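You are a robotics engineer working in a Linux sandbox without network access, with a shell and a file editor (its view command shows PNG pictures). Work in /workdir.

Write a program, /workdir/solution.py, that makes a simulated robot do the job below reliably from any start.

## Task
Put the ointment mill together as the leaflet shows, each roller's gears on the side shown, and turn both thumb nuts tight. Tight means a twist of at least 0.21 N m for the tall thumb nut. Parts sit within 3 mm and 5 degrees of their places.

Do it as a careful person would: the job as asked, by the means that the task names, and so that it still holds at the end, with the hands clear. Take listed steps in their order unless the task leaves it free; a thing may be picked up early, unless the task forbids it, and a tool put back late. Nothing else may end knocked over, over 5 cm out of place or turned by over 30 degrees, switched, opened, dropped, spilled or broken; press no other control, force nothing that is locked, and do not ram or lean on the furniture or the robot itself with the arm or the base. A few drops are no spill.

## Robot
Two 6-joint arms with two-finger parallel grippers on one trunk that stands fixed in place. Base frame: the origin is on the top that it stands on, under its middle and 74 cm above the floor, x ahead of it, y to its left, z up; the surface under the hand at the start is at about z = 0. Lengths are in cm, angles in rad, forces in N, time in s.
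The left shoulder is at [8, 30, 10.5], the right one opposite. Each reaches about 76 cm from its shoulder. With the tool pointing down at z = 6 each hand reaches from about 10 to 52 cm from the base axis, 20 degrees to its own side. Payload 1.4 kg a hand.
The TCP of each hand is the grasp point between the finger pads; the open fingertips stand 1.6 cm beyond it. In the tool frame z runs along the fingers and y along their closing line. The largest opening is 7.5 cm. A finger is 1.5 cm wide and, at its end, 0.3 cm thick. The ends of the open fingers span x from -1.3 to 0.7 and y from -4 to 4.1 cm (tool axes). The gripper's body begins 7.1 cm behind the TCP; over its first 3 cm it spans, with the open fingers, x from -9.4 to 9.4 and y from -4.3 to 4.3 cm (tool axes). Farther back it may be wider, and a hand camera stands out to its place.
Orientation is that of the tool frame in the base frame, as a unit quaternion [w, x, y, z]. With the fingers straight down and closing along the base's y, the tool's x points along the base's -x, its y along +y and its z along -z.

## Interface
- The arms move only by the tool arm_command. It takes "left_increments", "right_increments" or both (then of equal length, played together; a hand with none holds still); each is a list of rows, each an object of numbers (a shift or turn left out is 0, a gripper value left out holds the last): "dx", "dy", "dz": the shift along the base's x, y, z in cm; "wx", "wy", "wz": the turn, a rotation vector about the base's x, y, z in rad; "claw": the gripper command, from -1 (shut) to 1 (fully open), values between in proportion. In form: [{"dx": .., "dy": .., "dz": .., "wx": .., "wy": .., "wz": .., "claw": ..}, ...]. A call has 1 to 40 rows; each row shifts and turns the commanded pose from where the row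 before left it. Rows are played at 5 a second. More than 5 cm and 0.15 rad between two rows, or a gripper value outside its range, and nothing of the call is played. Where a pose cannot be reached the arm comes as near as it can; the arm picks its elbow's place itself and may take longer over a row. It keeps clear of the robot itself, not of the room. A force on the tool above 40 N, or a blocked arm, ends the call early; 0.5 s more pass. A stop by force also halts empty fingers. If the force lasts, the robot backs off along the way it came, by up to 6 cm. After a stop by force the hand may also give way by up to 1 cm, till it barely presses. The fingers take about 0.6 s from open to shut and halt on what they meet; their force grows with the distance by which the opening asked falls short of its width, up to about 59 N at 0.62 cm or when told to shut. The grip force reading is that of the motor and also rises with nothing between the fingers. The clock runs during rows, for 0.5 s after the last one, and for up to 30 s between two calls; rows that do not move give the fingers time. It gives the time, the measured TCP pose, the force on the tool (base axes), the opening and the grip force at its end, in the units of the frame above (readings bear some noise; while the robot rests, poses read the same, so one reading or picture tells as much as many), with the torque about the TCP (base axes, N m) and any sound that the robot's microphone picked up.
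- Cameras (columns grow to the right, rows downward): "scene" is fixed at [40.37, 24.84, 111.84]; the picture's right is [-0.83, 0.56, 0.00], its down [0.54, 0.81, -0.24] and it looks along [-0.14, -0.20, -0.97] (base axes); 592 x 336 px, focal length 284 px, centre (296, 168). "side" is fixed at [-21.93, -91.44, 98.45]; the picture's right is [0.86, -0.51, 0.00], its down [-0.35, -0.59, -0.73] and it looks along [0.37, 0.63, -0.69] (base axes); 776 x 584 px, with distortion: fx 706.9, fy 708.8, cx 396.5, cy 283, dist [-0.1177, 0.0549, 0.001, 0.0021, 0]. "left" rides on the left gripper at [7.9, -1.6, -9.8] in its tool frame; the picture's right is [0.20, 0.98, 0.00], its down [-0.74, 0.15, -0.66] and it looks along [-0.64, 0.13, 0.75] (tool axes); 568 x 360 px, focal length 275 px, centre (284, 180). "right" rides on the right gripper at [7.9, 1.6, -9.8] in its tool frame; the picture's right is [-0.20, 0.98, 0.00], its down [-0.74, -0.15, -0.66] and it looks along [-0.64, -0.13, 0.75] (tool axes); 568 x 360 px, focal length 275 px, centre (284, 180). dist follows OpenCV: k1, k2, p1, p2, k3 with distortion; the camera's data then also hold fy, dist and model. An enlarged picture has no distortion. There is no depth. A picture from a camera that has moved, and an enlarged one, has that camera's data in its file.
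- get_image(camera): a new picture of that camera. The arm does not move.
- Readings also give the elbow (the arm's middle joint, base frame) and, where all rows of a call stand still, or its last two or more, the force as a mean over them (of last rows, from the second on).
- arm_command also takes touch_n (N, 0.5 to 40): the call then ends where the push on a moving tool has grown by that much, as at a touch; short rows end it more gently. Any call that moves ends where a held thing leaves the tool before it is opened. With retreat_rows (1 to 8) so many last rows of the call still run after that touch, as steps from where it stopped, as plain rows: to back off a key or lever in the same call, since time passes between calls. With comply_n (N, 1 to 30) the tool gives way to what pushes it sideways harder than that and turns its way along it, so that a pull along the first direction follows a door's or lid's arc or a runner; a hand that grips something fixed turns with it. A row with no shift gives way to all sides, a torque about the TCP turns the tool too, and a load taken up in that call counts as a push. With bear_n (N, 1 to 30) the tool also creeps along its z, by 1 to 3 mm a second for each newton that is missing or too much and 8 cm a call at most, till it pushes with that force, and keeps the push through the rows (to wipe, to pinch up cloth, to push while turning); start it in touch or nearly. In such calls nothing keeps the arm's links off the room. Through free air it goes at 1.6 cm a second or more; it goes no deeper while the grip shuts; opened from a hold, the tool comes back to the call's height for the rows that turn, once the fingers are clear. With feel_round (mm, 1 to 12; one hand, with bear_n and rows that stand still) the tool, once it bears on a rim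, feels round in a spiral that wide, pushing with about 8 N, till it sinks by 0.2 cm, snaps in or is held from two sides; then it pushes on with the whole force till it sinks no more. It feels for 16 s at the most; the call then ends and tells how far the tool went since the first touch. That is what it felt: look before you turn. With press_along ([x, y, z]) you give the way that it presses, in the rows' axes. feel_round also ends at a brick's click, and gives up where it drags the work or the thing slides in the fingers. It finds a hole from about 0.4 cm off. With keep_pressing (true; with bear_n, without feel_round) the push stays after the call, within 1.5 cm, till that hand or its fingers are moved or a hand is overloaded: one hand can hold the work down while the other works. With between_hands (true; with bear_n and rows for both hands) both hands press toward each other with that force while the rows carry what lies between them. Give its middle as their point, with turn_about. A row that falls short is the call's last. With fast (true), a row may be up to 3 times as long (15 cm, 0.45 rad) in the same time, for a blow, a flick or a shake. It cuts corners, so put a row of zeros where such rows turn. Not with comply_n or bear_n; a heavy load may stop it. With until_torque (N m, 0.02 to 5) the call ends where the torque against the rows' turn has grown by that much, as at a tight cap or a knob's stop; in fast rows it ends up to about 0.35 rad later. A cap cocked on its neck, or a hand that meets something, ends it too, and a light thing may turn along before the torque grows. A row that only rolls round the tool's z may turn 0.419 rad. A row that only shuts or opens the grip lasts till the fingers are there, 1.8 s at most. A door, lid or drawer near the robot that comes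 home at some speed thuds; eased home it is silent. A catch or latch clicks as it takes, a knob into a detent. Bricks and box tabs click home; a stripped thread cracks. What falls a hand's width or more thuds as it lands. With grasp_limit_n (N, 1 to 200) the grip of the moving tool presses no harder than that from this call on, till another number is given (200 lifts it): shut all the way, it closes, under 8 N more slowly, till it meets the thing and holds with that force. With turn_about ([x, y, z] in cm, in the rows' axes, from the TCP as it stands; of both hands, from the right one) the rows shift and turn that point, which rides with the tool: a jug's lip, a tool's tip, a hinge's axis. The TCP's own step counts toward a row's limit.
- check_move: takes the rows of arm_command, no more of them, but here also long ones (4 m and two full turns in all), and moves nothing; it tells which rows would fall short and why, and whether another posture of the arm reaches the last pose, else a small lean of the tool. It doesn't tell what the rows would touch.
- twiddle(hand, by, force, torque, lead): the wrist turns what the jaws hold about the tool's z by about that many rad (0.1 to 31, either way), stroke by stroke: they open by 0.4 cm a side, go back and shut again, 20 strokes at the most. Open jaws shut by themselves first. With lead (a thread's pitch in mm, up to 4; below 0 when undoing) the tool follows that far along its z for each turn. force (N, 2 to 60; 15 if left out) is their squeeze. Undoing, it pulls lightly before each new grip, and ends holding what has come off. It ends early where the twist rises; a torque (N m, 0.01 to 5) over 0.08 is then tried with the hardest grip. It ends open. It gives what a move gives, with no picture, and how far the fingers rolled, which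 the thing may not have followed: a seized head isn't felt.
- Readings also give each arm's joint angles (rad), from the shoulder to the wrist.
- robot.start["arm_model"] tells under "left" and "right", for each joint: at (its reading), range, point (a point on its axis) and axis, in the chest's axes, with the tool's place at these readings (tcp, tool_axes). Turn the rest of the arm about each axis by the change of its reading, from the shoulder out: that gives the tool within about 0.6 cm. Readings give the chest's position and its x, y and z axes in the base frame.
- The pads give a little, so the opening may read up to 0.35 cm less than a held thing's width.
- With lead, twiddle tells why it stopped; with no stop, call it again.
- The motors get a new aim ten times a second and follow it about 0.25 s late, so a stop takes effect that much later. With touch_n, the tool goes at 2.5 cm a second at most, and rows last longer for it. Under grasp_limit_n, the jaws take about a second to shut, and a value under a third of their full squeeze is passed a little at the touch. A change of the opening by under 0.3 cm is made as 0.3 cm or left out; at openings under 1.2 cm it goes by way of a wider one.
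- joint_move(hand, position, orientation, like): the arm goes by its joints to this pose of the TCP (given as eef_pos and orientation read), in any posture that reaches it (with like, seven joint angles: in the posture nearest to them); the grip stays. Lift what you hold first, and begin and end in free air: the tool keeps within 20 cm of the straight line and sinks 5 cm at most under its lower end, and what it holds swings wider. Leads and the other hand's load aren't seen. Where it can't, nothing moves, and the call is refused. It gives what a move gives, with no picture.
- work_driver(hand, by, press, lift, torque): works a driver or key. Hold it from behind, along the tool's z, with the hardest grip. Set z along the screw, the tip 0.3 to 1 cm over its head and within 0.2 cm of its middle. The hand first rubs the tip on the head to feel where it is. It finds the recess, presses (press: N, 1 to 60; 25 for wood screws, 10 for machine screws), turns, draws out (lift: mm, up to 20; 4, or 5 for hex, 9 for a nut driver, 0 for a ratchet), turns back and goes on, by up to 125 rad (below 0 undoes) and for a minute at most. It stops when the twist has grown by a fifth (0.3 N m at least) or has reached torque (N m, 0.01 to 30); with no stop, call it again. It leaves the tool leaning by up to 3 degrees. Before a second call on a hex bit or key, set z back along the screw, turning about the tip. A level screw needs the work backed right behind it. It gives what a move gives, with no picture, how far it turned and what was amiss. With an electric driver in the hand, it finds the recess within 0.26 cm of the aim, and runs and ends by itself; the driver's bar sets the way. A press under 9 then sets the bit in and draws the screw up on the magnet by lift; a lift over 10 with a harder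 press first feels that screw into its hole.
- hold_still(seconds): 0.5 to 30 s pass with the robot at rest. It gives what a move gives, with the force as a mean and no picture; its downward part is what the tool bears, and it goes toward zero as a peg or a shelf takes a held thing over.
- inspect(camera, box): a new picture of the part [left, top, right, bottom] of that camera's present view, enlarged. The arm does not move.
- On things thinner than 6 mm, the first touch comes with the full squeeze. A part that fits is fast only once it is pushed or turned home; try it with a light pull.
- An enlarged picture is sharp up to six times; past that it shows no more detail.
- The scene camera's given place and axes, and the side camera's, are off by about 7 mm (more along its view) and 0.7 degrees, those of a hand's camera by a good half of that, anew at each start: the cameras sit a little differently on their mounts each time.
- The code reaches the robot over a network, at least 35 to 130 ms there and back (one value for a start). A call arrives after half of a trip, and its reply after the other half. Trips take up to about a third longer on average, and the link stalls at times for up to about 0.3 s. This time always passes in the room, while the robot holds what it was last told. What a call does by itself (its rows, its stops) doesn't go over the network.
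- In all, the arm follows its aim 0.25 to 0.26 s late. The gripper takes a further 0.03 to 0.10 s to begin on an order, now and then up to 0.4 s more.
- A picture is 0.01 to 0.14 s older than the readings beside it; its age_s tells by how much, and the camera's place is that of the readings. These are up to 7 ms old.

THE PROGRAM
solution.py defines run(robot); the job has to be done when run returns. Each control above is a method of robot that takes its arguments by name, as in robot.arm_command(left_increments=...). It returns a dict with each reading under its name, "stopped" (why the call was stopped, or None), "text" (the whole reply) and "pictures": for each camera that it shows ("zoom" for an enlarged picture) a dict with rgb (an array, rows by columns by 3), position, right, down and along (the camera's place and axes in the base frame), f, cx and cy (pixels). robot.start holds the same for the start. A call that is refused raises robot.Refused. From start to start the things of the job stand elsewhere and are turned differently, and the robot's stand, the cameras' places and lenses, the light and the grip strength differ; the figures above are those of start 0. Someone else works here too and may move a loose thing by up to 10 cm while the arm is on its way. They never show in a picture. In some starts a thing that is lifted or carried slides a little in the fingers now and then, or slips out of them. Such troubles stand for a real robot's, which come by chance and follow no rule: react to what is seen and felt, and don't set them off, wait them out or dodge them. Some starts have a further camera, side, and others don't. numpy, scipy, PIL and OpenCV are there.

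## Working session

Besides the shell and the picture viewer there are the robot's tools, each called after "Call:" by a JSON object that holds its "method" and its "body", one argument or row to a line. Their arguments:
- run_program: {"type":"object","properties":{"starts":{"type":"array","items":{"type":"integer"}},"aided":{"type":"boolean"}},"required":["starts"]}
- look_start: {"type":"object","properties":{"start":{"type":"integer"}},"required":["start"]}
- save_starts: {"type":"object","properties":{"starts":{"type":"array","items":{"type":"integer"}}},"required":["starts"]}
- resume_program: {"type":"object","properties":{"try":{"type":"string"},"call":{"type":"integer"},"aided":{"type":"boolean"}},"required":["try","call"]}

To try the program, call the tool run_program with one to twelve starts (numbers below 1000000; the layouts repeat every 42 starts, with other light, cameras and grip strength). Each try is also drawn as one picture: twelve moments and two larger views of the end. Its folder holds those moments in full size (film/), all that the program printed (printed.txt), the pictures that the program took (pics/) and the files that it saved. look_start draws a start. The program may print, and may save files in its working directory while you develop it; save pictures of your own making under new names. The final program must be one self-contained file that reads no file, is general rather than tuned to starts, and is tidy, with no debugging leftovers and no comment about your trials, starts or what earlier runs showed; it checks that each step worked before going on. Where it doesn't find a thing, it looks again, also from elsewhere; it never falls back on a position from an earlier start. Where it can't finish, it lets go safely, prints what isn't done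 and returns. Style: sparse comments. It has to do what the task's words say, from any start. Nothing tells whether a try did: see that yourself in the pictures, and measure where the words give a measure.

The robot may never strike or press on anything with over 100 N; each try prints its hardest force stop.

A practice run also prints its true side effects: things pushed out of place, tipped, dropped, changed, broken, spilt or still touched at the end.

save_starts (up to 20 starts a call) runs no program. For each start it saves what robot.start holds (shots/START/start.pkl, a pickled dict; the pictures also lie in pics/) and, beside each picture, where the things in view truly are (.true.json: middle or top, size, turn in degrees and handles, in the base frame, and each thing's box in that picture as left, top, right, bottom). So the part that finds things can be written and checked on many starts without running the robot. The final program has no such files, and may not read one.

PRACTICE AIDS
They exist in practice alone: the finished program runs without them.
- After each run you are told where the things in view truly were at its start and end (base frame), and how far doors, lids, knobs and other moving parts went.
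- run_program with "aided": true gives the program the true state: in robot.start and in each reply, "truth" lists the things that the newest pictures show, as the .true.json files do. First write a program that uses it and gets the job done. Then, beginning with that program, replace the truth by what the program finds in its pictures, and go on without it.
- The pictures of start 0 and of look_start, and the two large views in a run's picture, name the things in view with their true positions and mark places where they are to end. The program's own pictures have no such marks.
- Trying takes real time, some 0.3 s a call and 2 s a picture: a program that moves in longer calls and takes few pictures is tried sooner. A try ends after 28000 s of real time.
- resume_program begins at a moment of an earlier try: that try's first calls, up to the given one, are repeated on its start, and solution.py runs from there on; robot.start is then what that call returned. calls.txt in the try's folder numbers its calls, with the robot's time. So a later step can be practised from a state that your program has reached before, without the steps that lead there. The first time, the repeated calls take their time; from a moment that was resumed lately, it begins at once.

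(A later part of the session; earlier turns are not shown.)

```bash
cd /workdir && cat src/*.py > solution.py && wc solution.py && ls runs | tail -15 && ./tp 45 388 | tail -60
```

```text
 1840 11931 96697 solution.py
043_start376
044_start377
044_start378
044_start379
044_start380
045_start381
045_start382
045_start383
045_start384
045_start385
045_start386
045_start387
045_start388
045_start389
045_start390
== 388
192 MOVE drip pan left from [38.6 -8.8 -0. ] tilt 0 fit_in;239 KEY heard thud;240 TROUBLE the left arm stopped: dropped on purpose
240 TOPPLE drip pan [4. -7. 18.];241 LIES TRUE [4.7 -14.8 2.5] yaw -110 tilt 13;255 MOVE drip pan right from [35.9 -0.6 0. ] tilt 0 fit_in;281 TROUBLE the drip pan is not where it was seen;365 HUNT 27 drip pan True 25s tilt 13 TRUE [4.7 -14.8 2.5] yaw -110 tilt 13;365 MOVE drip pan left from [35.7 1.2 1.8] tilt 13 fit_in;414 TROUBLE the drip pan is not where it was seen;474 HUNT 37 drip pan False 0s tilt 13 TRUE [4.7 -14.8 2.5] yaw -110 tilt 13;474 MOVE drip pan left from [36.3 0.7 0. ] tilt 0 fit_in;527 TROUBLE the drip pan has slid too far in the fingers;598 HUNT 48 drip pan False 0s tilt 1 TRUE [-6.4 19.1 0.9] yaw -167 tilt 0;598 MOVE drip pan left from [24.2 34.5 -0. ] tilt 0 put_down;657 MOVE drip pan left from [24.2 35. -0. ] tilt 0 fit_in;741 CHECK drip pan True looks 1 TRUE [2.4 0. 3.9] yaw 90 tilt 0;743 MOVE red roller left from [42.4 41.7 3.9] tilt 0 fit_in;811 CHECK red roller True looks 1 TRUE [6.7 -1. 8.5] yaw -90 tilt 15;813 MOVE yellow roller left from [40.3 48.8 3.9] tilt 0 fit_in;896 CHECK yellow roller True looks 1 TRUE [2.6 0. 8.5] yaw -90 tilt 15;898 MOVE green roller left from [44.5 34.5 3.9] tilt 0 fit_in;972 CHECK green roller True looks 1 TRUE [-1.8 0.1 8.5] yaw -90 tilt 45;974 MOVE bearing bar right from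 [52.6 -23.6 0. ] tilt 0 put_down;1027 KEY heard thud;1028 TROUBLE the right arm stopped: dropped on purpose
1028 TOPPLE bearing bar [14. -29. 11.];1029 LIES TRUE [15.8 -31.9 0.7] yaw -69 tilt 90;1041 MOVE bearing bar left from [27.1 -32.6 0. ] tilt 0 fit_in;1116 CHECK bearing bar True looks 1 TRUE [2.5 6.2 10.9] yaw -90 tilt 0;1118 MOVE bearing bar right from [48. -18.7 0.7] tilt 90 hold_out;1166 KEY heard thud;1166 TROUBLE the right arm stopped: dropped on purpose
1166 TOPPLE bearing bar [-5. -19. 29.];1168 LIES TRUE [-3.5 -14.4 0.7] yaw 77 tilt 90;1178 MOVE bearing bar left from [26.6 -1. 0.7] tilt 90 hold_out;1232 MOVE bearing bar right from [22.5 -1.4 29.1] tilt 44 put_down;1293 MOVE bearing bar left from [29.9 -4.9 -0.1] tilt 0 fit_in;1372 CHECK bearing bar True looks 1 TRUE [2.6 -6.3 10.9] yaw -90 tilt 0;1374 MOVE hopper left from [14.3 -12.4 0. ] tilt 0 fit_in;1402 KEY heard thud;1403 TROUBLE the left arm stopped: dropped on purpose
1403 TOPPLE hopper [4. -7. 24.];1404 LIES TRUE [9.4 -23.2 1.9] yaw 129 tilt 180;1414 MOVE hopper right from [40.3 -8.3 3.7] tilt 180 hold_out;1466 MOVE hopper left from [28.8 9.1 26.5] tilt 101 fit_in;1493 TROUBLE the hopper is not where it was seen;1493 EXC ['regroup:1809', 'free_hand:1784', 'clearance:1012'] ValueError: cannot reshape a;1493 EXC ['regroup:1809', 'free_hand:1784', 'clearance:1012'] ValueError: cannot reshape a;1493 EXC ['regroup:1809', 'free_hand:1784', 'clearance:1012'] ValueError: cannot reshape a;1493 EXC ['regroup:1809', 'free_hand:1784', 'clearance:1012'] ValueError: cannot reshape a;1493 EXC ['regroup:1809', 'free_hand:1784', 'clearance:1012'] ValueError: cannot reshape a;1493 EXC ['regroup:1809', 'free_hand:1784', 'clearance:1012'] ValueError: cannot reshape a;1493 EXC ['regroup:1809', 'free_hand:1784', 'clearance:1012']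 ValueError: cannot reshape a;1493 EXC ['regroup:1809', 'free_hand:1784', 'clearance:1012'] ValueError: cannot reshape a;1493 GAVEUP;
```

```bash
cd /workdir && cat src/g_job.py
```

```text
# ---------------------------------------------------------------- the job

LIFT, CANTS = np.array([0, 0, 4.5]), np.array([0, 0.2, -0.2, 0.38, -0.38])
NUT_START, NUT_HOME, NUT_OPENING = 13.7, 13.1, 5.15
FREE_TWIST, FULL_TWIST = 0.19, 0.48  # N m as read, of which about 0.12 is the joints' friction


class Seat:
    """A part's place on the frame. It is brought to `approach` and lined up by its key points over the gate: the
    height at which it meets the frame, and the one under which it has surely gone in. Seen farther aside or higher
    than its leeway, it is not in its place."""

    def __init__(self, kind, T, approach, gate, keys, tolerance, leeway=(0.5, 0.38)):
        self.kind, self.T, self.approach, self.gate = kind, T, np.array(approach), gate
        self.keys, self.tolerance, self.leeway = np.array(keys), np.array(tolerance), leeway


SEATS = [
    Seat(PAN, shift(*POCKET), (-0.5, 0, 12.4), (8.5, 7.5), [(-6, 0, 0), (6, 0, 0)], (0.11, 0.17), leeway=(0.26, 0.7)),
    *(Seat(kind, shift(x, 0, AXLE) @ rz(-PI / 2), (0, 0, 8.3), (3.5, 2.6), [(-6.2, 0, 0), (6.2, 0, 0)], (0.15, 0.15))
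      for kind, x in zip(ROLLERS, SLOTS)),
    *(Seat(BAR, shift(SLOTS[1], STUD_Y * s, WALL_TOP - 2.4), (0, 0, 6), (2.8, 2.0), [(2.1, 0, 2.4), (-1, 0, 2.4)], (0.12, 0.12))
      for s in BOTH),
    Seat(HOPPER, shift(STUD_X, 0, 10.7), (0, 0, 4.5), (1.6, 1.1), [(0, STUD_Y * s, 2) for s in BOTH], (0.12, 0.12)),
    *(Seat(NUT, shift(STUD_X, STUD_Y * s, NUT_START), (0, 0, 3), (0.6, 0.3), [(0, 0, 0)], (0.1, 0.1)) for s in BOTH),
    Seat(CHUTE, shift(-6.95, 0, FLOOR), (-1, 0, 4), (1.5, 0.9), [(-0.4, 6.4 * s, 0) for s in BOTH], (0.13, 0.13)),
]


def withdrawn(tool, distance=5.0):
    """The tool drawn back and up, in the plane of the fingers."""
    way = unit((tool[..., 2, :3] - EZ) * (1, 0, 1))
    return tool @ shift(*np.moveaxis(way * distance, -1, 0))


def withdraw(arm, distance=5.0):
    """Draws the empty hand back, as far as the arm goes."""
    with contextlib.suppress(Trouble):
        arm.line(withdrawn(arm.tool, distance))


def from_above(tools):
    return tools[..., 2, 2] < -0.6


def fit_for_seating(kind):
    """The grips with which a part is put in: from above, and a nut's with its foot and the stud in the camera's sight."""
    return from_above(kind.grips) & ((kind.grips[:, 2, 0] < -0.1) | (kind is not NUT))


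def crowding(giver):
    """For each grip of the giver's load: how near it would bring the two hands."""
    P = apply(giver.hold @ giver.load.kind.grips, hand_model(-giver.side, 5.0)[0].skin)
    room = giver.hand[0].distance(P.reshape(-1, 3), 4).reshape(len(P), -1).min(1)
    return np.where(room > 1, 2 / room.clip(1, 4), np.inf)


def apart(poses, T):
    return norm((poses - T)[..., :2, 3], axis=-1)


def nearest(poses, T):
    """Which of the poses is turned most like T."""
    return norm(gap(poses, T)[:, 3:], axis=1).argmin()


class Job(Bench):
    def __init__(self, robot):
        super().__init__(robot)
        self.tried, self.placed, self.handled = {}, {}, None

    # ------------------------------------------------------------ choosing hands and grips

    def strain(self, arm, tools, straight, reserve):
        """How awkward these tool poses are, with a straight lift from them; endless where out of reach."""
        q = arm.ik(np.array([tools, shift(z=straight) @ tools]))
        left = arm.reserve(q).min(0)
        across = np.maximum(-arm.side * q[0, ..., 0] - 0.9, 0) * (arm.side * tools[..., 1, 3] < 0)
        cost = 0.15 / (0.1 + abs(left)) + 0.3 * q[0, ..., 4] ** 2 + 2 * (1 + tools[..., 2, 2]) + across
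        return np.where((left > reserve) & arm.allowed(q[0]), cost, np.inf)

    def grips(self, arm, thing, T, straight=1.0, reserve=0.03, cants=UPRIGHT):
        """For each grip of the thing at T: its least cost over the thing's symmetries and the fingers' cants,
        and the poses of the thing and of the tool that have it."""
        kind = thing.kind
        poses, cants = np.tile(T @ kind.turns, (len(cants), 1, 1)), np.repeat(cants, len(kind.turns), axis=0)
        tools = poses[:, None] @ kind.grips @ about((0, 0, 1), cants[:, None])
        costs = self.strain(arm, tools, straight, reserve) + 0.1 * norm(kind.grips[:, :2, 3], axis=1)
        costs += 6 * norm(rotvec(cants), axis=1, keepdims=True)
        hand = hand_model(arm.side, kind.widths[1] + kind.slack)[0]
        costs[(lowest(kind.model, tools @ inv(kind.grips)) < -0.9) | (lowest(hand, tools) < 0)] = np.inf
        for i, column in enumerate(costs.T):
            for fit in np.array_split(np.argsort(column)[:np.isfinite(column).sum()], [1, 6]):
                if len(fit) and np.argmin(column) in fit:
                    there, opening = tools[fit, i], kind.width(kind.grips[i]) + kind.slack
                    q = arm.reach(np.array([there, withdrawn(there, 2), withdrawn(there), shift(*LIFT / 2) @ there]))
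                    room = self.clearance(arm, q.reshape(-1, 6), opening, thing).reshape(4, -1).min(0)
                    fine = (room > 0) & ((arm.reserve(q) > -0.01) & arm.allowed(q)).all(0)
                    column[fit] += np.where(fine, 0.3 / (0.3 + abs(room)) - 1, np.inf)
        best = costs.argmin(0)
        return costs.min(0) + 1, poses[best], tools[best, range(len(best))]

    def spots(self, thing, lays):
        """Poses on bare table at which the thing could be set down in one of these ways."""
        corners = np.vstack([apply(lay, thing.model.corners) for lay in lays])
        footprint = list(itertools.product(*np.linspace(corners.min(0), corners.max(0), 4).T[:2], [0.5]))
        places = shift(*rng.uniform((11, -56), (55, 56), (5000, 2)).T) @ rz(rng.uniform(-PI, PI, 5000))
        places = places[KEEP_OUT.distance(apply(places, EZ), 20) > 13]
        unsafe = grown(~(self.plan.table & self.plan.seen), 10)
        places = places[~self.plan.at(unsafe, self.plan.project(apply(places, footprint))).any(1)]
        for other in self.besides(thing):
            P = apply(inv(other.T) @ places, footprint)
            places = places[other.model.distance(P.reshape(-1, 3), 4).reshape(P.shape[:2]).min(1) > 3]
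        return np.vstack([places[:500] @ lay for lay in lays])

    def next_move(self, thing, seat):
        """The arm, its grip and what it does next: fit the thing, set it down to take it anew, or pass it on."""
        def both(*where, **options):
            return map(np.array, zip(*(self.grips(arm, thing, *where, **options) for arm in self.arms)))

        kind, held = thing.kind, any(arm.load for arm in self.arms)
        square = held or kind in ROLLERS or (kind is NUT and abs(thing.T[2, 2]) > 0.7)
        take, sources, tools = both(thing.T, cants=UPRIGHT if square else (rz if kind is NUT else rx)(CANTS))
        if np.isinf(take).all() and not held:
            take, sources, tools = both(thing.T, cants=np.vstack(rx(CANTS)[:, None] @ rz(CANTS)))
        for i, arm in enumerate(self.arms):
            if arm.load:
                take[i], take[1 - i] = np.inf, take[1 - i] + crowding(arm)
        give, goals, _ = both(self.frame.T @ seat.T, seat.gate[0] + 0.8, 0.05)
        give[:, ~fit_for_seating(kind)] = np.inf
        tried = self.tried.setdefault(seat, np.zeros(take.shape))
        take += 0.5 * tried + 0.3 * tried.sum(1, keepdims=True)
        costs, action = take + give, functools.partial(self.fit_in, seat)
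        if kind in (BAR, HOPPER, CHUTE) and np.isinf(take[:, from_above(kind.grips)]).all():
            costs, action = take, functools.partial(self.hold_out, dict(zip(self.arms, give.clip(0, 4))))
        elif np.isinf(costs).all() and np.isfinite(take).any():
            spots, action = self.spots(thing, kind.lays), self.put_down
            there = np.stack([self.strain(arm, spots[:, None] @ kind.grips, 1, 0.14) for arm in self.arms], 1)
            far = 0.01 * apart(spots, thing.T) + 0.02 * apart(spots, self.frame.T) + 1 - spots[:, 2, 2]
            rough = (take + there).min((1, 2)) + (there + give).min((1, 2)).clip(0, 50) + far
            for n in range(40):
                s = rough.argmin()
                rough[s] = np.inf
                rough += 4 * (spots[:, 2, :3] @ spots[s, 2, :3] > 0.99)  # other ways of lying get their turn
                here, poses, _ = both(spots[s], 1, 0.12)
                via = take + here + min((here + give).min(), 50) + far[s]
                if via.min() < costs.min():
                    costs, goals = via, poses
                if costs.min() < 50 and n > 2:
                    break
        if np.isinf(costs).all():
            raise Trouble(f"no hand can bring the {kind.name} from where it lies")
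        best = np.unravel_index(costs.argmin(), costs.shape)
        arm, thing.T = self.arms[best[0]], sources[best]
        tried[best] += 1
        return arm, inv(thing.T) @ tools[best], functools.partial(action, arm, goals[best])

    # ------------------------------------------------------------ taking and setting down

    def widest(self, arm, thing, grip):
        """How far the fingers have room to open round the thing."""
        q = arm.reach(np.array([withdrawn(thing.T @ grip, distance) for distance in (0, 2, 5)]))
        openings = np.linspace(min(thing.kind.width(grip) + 3.6, FULL_OPENING), thing.kind.width(grip) + thing.kind.slack, 3)
        return next((opening for opening in openings if self.clearance(arm, q, opening, thing).min() > 0.2), openings[-1])

    def pick(self, arm, thing, grip, reach):
        kind, opening = thing.kind, self.widest(arm, thing, grip)
        arm.claw(min(opening, arm.opening))
        self.travel(arm, arm.reach(withdrawn(thing.T @ grip)))
        arm.claw(opening)
        if not self.locate(arm, thing, reach):
            return False
        arm.line(withdrawn(thing.T @ grip, 3))
        if not self.locate(arm, thing, 1.5):
            return False
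        self.handled = thing
        arm.line(withdrawn(thing.T @ grip, 0.15))
        self.locate(arm, thing, 0.7)
        arm.trim(thing.T @ grip, [(0, 0, TIP)], (0.18, 0.18, 0.13))
        arm.claw(0)
        if not arm.holds(kind, grip):
            arm.claw(kind.width(grip) + kind.slack)
            withdraw(arm)
            raise Trouble(f"the fingers missed the {kind.name}")
        square = min(kind.grips, key=lambda option: norm(option - grip))
        self.forget(thing)
        arm.load, arm.hold = thing, inv(square @ nudge(gap(thing.T @ square, arm.tool) * (1, 0, 1, 0, 1, 0)))
        if self.other(arm).load:
            self.let_go(self.other(arm))
        self.lift(arm)
        if not self.inspect_load(arm, self.look(arm)):
            raise Trouble(f"the {kind.name} sits wrongly in the fingers")
        return True

    def lift(self, arm):
        """Raises the load straight up, off the table or out of the frame."""
        corners = apply(inv(self.frame.T) @ arm.tool @ arm.hold, arm.load.model.corners)
        inside = abs(corners.mean(0)[:2] - (SLOTS[1], 0)).max() < 7
        rise = max(LIFT[2], inside * (WALL_TOP + 1.5 - corners[:, 2].min()))
        if corners[:, 2].min() < STUD_TOP + 1:
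            arm.line(shift(z=rise) @ arm.tool)

    def let_go(self, arm):
        thing = arm.load
        thing.T, arm.load = arm.tool @ arm.hold, None
        arm.claw(thing.kind.width(inv(arm.hold)) + thing.kind.slack)
        withdraw(arm)

    def need_room(self, arm, T):
        q = arm.reach(T @ inv(arm.hold))
        if self.clearance(arm, q[None])[0] < -0.4 or norm(gap(arm.fk(q) @ arm.hold, T)[3:]) > 0.1:
            raise Trouble(f"the {arm.load.kind.name} has slid too far in the fingers")

    def put_down(self, arm, T):
        thing = arm.load
        self.travel(arm, arm.reach(shift(*LIFT) @ T @ inv(arm.hold)))
        self.inspect_load(arm, self.look(arm))
        self.need_room(arm, T)
        arm.line(shift(z=-0.3) @ T @ inv(arm.hold), 0.6)
        self.let_go(arm)
        thing.T = T
        self.locate(arm, thing, 1.5)

    def hold_out(self, onward, arm, _):
        """Holds the load where the other hand can take it by its top, with a grip whose onward cost is low."""
        thing, taker, angles = arm.load, self.other(arm), rng.uniform(-PI, PI, (3, 20000))
        poses = shift(*rng.uniform((22, -12, 24), (42, 12, 32), (20000, 3)).T) @ rz(angles[0]) @ ry(angles[1]) @ rz(angles[2])
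        poses = poses[(self.strain(arm, poses @ inv(arm.hold), 3, 0.15) < 4) & (arm.side * poses[:, 1, 2] < 0)][:1000]
        poses = poses[self.clearance(arm, arm.reach(poses @ inv(arm.hold)), coarse=True) > 2]
        tops = from_above(thing.kind.grips)
        costs = self.strain(taker, poses[:, None] @ thing.kind.grips[tops], 4, 0.2) + (crowding(arm) + onward[taker])[tops]
        costs = np.sort(costs)[:, :2].mean(1) + self.strain(arm, poses @ inv(arm.hold), 3, 0.15)
        self.travel(arm, arm.reach(poses[costs.argmin()] @ inv(arm.hold)))
        self.inspect_load(arm, self.look(arm))
        thing.T = arm.tool @ arm.hold

    # ------------------------------------------------------------ fitting

    def sight(self, arm):
        view = self.look(arm)
        self.anchor(arm, view)
        self.inspect_load(arm, view)

    def line_up(self, arm, seat, T):
        """Brings the load over the pose T, so that the shoulder alone lowers it there and a little farther."""
        for _ in range(4):
            goal, keys = T @ inv(arm.hold), apply(arm.hold, seat.keys)
            hover = arm.fk(arm.reach(shift(z=-0.3) @ goal) - arm.lowering(0.9))
            if norm(apply(arm.tool, keys) - apply(hover, keys), axis=1).max() > 0.9:
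                arm.line(shift(z=0.2) @ hover)
            elif not arm.trim(hover, keys, (0.4, 0.4, 0.3)) + arm.trim(goal, keys, (*seat.tolerance, 0.2), coast=True):
                return
            self.sight(arm)

    def offsets(self, arm, seat, T):
        return apply(arm.tool @ arm.hold - T, seat.keys)

    def height(self, arm, seat, T):
        return self.offsets(arm, seat, T)[:, 2].max()

    def work_down(self, arm, seat, T, level, patient=False):
        """Jiggles the load toward T while it sinks, and tells whether it got under the level."""
        drift = np.zeros(6)
        for size, press in ((0.7, 0.022), (1.1, 0.024), (1.1, 0.03), (1.1, 0.035), (1.1, 0.035)):
            if self.height(arm, seat, T) < level:
                break
            before = arm.tool[2, 3]
            step = arm.steer(shift(z=self.height(arm, seat, T)) @ T @ inv(arm.hold), apply(arm.hold, seat.keys))
            drift += 0.7 * step * (size > 1)
            arm.jiggle(step + drift, press, size)
            self.sight(arm)
            if size > 1 and arm.tool[2, 3] > before - 0.1 and not patient:
                break
        return self.height(arm, seat, T) < level

    def enter(self, arm, seat, T):
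        """Gets the load through the gate, trying anew a little to the side where it stays caught."""
        top, through = seat.gate
        level = through
        for attempt in range(8):
            self.need_room(arm, T)
            aside = shift(*0.9 * np.sqrt(attempt) * seat.tolerance * (np.cos(2.4 * attempt), np.sin(2.4 * attempt))) @ T
            self.line_up(arm, seat, shift(z=top) @ aside)
            arm.dip(self.height(arm, seat, T) - top + 0.7)
            self.sight(arm)
            level = np.clip(self.height(arm, seat, T) - top + through - 0.15, level, through + 0.2)
            if through < self.height(arm, seat, T) < top - 0.25:
                arm.dip(self.height(arm, seat, T) - through + 0.5)
                self.sight(arm)
            if self.work_down(arm, seat, aside, level) and norm(self.offsets(arm, seat, T).mean(0)[:2]) < 0.75:
                return
            arm.dip(self.height(arm, seat, T) - top - 0.7)
            self.sight(arm)
        raise Trouble(f"the {seat.kind.name} does not go in")

    def centre(self, arm, seat, T):
        """Sets the pan down in the middle of its play, and not on the lip in front of it."""
        for attempt in range(7):
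            if attempt:
                arm.dip(self.height(arm, seat, T) - 0.8)
                self.sight(arm)
            self.line_up(arm, seat, shift(z=0.1) @ T)
            arm.dip(self.height(arm, seat, T))
            self.sight(arm)
            off = self.offsets(arm, seat, T).mean(0)
            if norm(off[:2].clip(-0.25, 0.25) * (1.5, 0.6)) < 0.2 and off[2] < 0.15 + off[0] + 0.03 * attempt:
                break

    def fit_in(self, seat, arm, T):
        thing, entry = arm.load, shift(-0.5 * (seat.kind is PAN)) @ T
        self.travel(arm, arm.reach(shift(*seat.approach) @ T @ inv(arm.hold)))
        self.sight(arm)
        self.enter(arm, seat, entry)
        arm.line(shift(z=seat.kind is PAN) @ entry @ inv(arm.hold), 0.5)
        self.sight(arm)
        if seat.kind is PAN:
            self.centre(arm, seat, T)
        elif seat.kind is NUT:
            self.work_down(arm, seat, T, 0.1)
        else:
            self.work_down(arm, seat, T, 0.3, patient=True)
        self.let_go(arm)
        self.check(arm, thing, seat, T)

    def check(self, arm, thing, seat, T):
        """Sees whether the part sits in its place, and in doubt looks again from elsewhere."""
        sightings = []
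        for view in itertools.chain([self.look(arm)], self.overviews(arm, apply(T, thing.model.middle), 19, 28)):
            self.anchor(arm, view)
            found = view.best_fit(thing.model, T, [0.3] * 3 + [0.05] * 3, self.covers(arm, thing), [T, thing.T])
            if found.share > 0.57 and found.count > 25:
                sightings.append(found)
                poses, _, counts = map(np.array, zip(*sightings))
                off = np.average(apply(poses - T, seat.keys), 0, counts ** 2)
                spare = seat.leeway[0] - norm(off.mean(0)[:2])
                thing.fitted = spare > 0 and -0.6 < off[:, 2].max() < seat.leeway[1]
                if (thing.fitted and spare > 1.5 / np.sqrt(counts.sum())) or len(sightings) == 3:
                    break
        if not sightings:
            raise Trouble(f"the {thing.kind.name} is not in its place")
        thing.T = np.array(T if thing.fitted else sightings[-1].T)
        self.known.append(thing)

    def bring(self, seat):
        for _ in range(8):
            loose = [t for t in self.things if t.kind is seat.kind and not t.fitted]
            if not loose:
                raise Trouble(f"no {seat.kind.name} is to be seen")
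            thing = self.handled if self.handled in loose else loose[0]
            arm, grip, carry_on = self.next_move(thing, seat)
            if self.pick(arm, thing, grip, 3 if self.tried[seat].sum() < 3 else 4.5):
                carry_on()
            if thing.fitted:
                return thing
        raise Trouble(f"the {seat.kind.name} does not stay in its place")

    # ------------------------------------------------------------ screwing

    def stroke(self, arm, nut, grip):
        """The longest run of poses of the nut, turning clockwise, that the arm can follow with this grip."""
        poses = nut.T @ rz(-ALL_ROUND)
        q = arm.ik(np.array([poses, shift(z=1) @ poses]) @ grip)
        fine = (arm.reserve(q).min(0) > 0.03) & (self.clearance(arm, q[1], NUT_OPENING, nut) > 0.2)
        runs = [list(run) for good, run in itertools.groupby(np.tile(range(len(fine)), 2), fine.__getitem__) if good]
        return poses[max(runs, key=len, default=[])]

    def regrip(self, arm, nut, grip, turns):
        """Goes back over the nut to where a stroke begins, and takes hold of it."""
        back = turns[nearest(turns @ grip, arm.tool)::-1]
        arm.follow(arm.reach(np.array([*shift(z=1) @ back, shift(z=0.2) @ turns[0]]) @ grip))
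        arm.renew_aim()
        view, covers = self.look(arm), self.covers(arm, nut)
        found = view.best_fit(NUT.model, nut.T, [0.25] * 3 + [0.01] * 3, covers, [nut.T])
        if found.share > 0.45:
            off = (found.T - nut.T)[:3, 3]
            arm.correction = shift(*-0.4 * off[:2]) @ arm.correction
            turns[:, 2, 3] = nut.T[2, 3] = np.clip(nut.T[2, 3] + 0.6 * off[2], NUT_HOME + 0.1, NUT_START)
        arm.trim(turns[0] @ grip, [(0, 0, TIP)], (0.2, 0.2, 0.15))
        arm.claw(0)
        if not arm.holds(NUT, grip):
            if view.painted(NUT, nut.T, covers) < 0.5:
                nut.fitted = False
                self.forget(nut)
            raise Trouble("the fingers missed the thumb nut")

    def withstands(self, arm, nut):
        """Turns on in small steps while the nut resists, and tells whether it took the full twist."""
        for q in arm.reach(about(nut.T[:3, 3], rz(-np.arange(0.09, 0.7, 0.04))) @ arm.tool):
            arm.play([q - arm.offset + arm.sag(q)] * 2)
            if not FREE_TWIST < arm.moment[2] < FULL_TWIST:
                break
        return arm.moment[2] >= FULL_TWIST

    def tighten(self, nut):
        """Runs the nut down with a grip that slips before the thread is strained, till it withstands two grips in a row."""
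        grip = NUT.grips[nearest(NUT.grips, ry(PI - 0.52))]
        turns, arm = max(((self.stroke(arm, nut, grip), arm) for arm in self.arms), key=lambda pair: len(pair[0]))
        self.travel(arm, arm.reach(withdrawn(turns[len(turns) // 2] @ grip)))
        arm.claw(NUT_OPENING)
        self.anchor(arm, self.look(arm))
        arm.line(shift(z=1) @ turns[len(turns) // 2] @ grip)
        held = 0
        for _ in range(36):
            self.regrip(arm, nut, grip, turns[held * len(turns) // 3:])
            held = held + 1 if self.withstands(arm, nut) else 0
            ahead = ALL_ROUND[1:len(turns) - nearest(turns @ grip, arm.tool)]
            if len(ahead) and arm.moment[2] <= FREE_TWIST:
                with contextlib.suppress(Trouble):  # the fingers may slide off a nut that has come home
                    pressed = shift(z=-0.3 * np.minimum(ahead, 1)) @ about(nut.T[:3, 3], rz(-ahead))
                    arm.follow(arm.reach(pressed @ arm.tool), grasp_limit_n=30)
            if arm.moment[2] > FREE_TWIST:
                arm.play([arm.read])
            arm.claw(NUT_OPENING)
            if held == 2:
                break
        withdraw(arm)
        if held < 2 or nut.T[2, 3] > NUT_HOME + 0.5:
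            raise Trouble("the thumb nut does not screw down tight")

    # ------------------------------------------------------------ the whole

    def free_hand(self, arm):
        """Sets down whatever the hand holds, level if it can and else as it hangs, and draws the hand back."""
        if arm.loaded:
            self.lift(arm)
            grip, hanging = inv(arm.hold), pose((arm.tool @ arm.hold)[:3, :3])
            for lays in (arm.load.kind.lays, [shift(z=-lowest(arm.load.model, hanging)) @ hanging]):
                spots = self.spots(arm.load, lays)
                costs = self.strain(arm, spots @ grip, LIFT[2], 0.05) + 0.03 * apart(spots, self.frame.T)
                costs[lowest(arm.hand[0], spots @ grip) < -0.3] = np.inf
                if np.isfinite(costs).any():
                    break
            spots = spots[np.argsort(costs - spots[:, 2, 2])[:min(60, np.isfinite(costs).sum())]]
            room = np.min([self.clearance(arm, arm.reach(withdrawn(spots @ grip, back))) for back in (0, 5)], axis=0)
            return self.put_down(arm, spots[np.argmax(room > min(0.4, room.max() - 0.05))])
        if arm.load:
            arm.load.T, arm.load = arm.tool @ arm.hold, None
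        if arm.tool[2, 3] < 22:
            arm.claw(arm.opening + 1.5)
            withdraw(arm, 3)

    def prepare(self):
        for arm in self.arms:
            arm.jump(np.r_[arm.q[0], STANCES[0, 1:]])
        self.survey(thorough=True)
        if not self.frame:
            raise Trouble("the frame is not to be seen")
        self.calibrate()

    def install(self, seat):
        if seat not in self.placed or not self.placed[seat].fitted:
            self.placed[seat] = self.bring(seat)
        if seat.kind is NUT:
            self.tighten(self.placed[seat])

    def regroup(self, thorough):
        """Clears the hands and finds out anew where everything is."""
        for arm in self.arms:
            self.free_hand(arm)
        lost = self.handled
        if lost:
            self.unsteady.add(lost.kind)
        missing = self.survey(thorough)
        if lost and lost not in self.known and (thorough or lost.kind in missing):
            self.hunt(lost)

    def persist(self, step, *arguments):
        for attempt in itertools.count():
            try:
                if attempt:
                    self.regroup(thorough=attempt > 1)
                return step(*arguments)
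            except Exception:
                if attempt == 9:
                    raise


def run(robot):
    job, open_seats = Job(robot), list(SEATS)
    try:
        job.persist(job.prepare)
        while open_seats:
            job.persist(job.install, open_seats[0])
            del open_seats[0]
        print("The mill is put together and both thumb nuts are tight.")
    except Exception as trouble:
        print(f"Gave up: {trouble}. Not done: {', '.join(seat.kind.name for seat in open_seats)}.")
    for step, arm in itertools.product((job.free_hand, job.stand), job.arms):
            step(arm)
```

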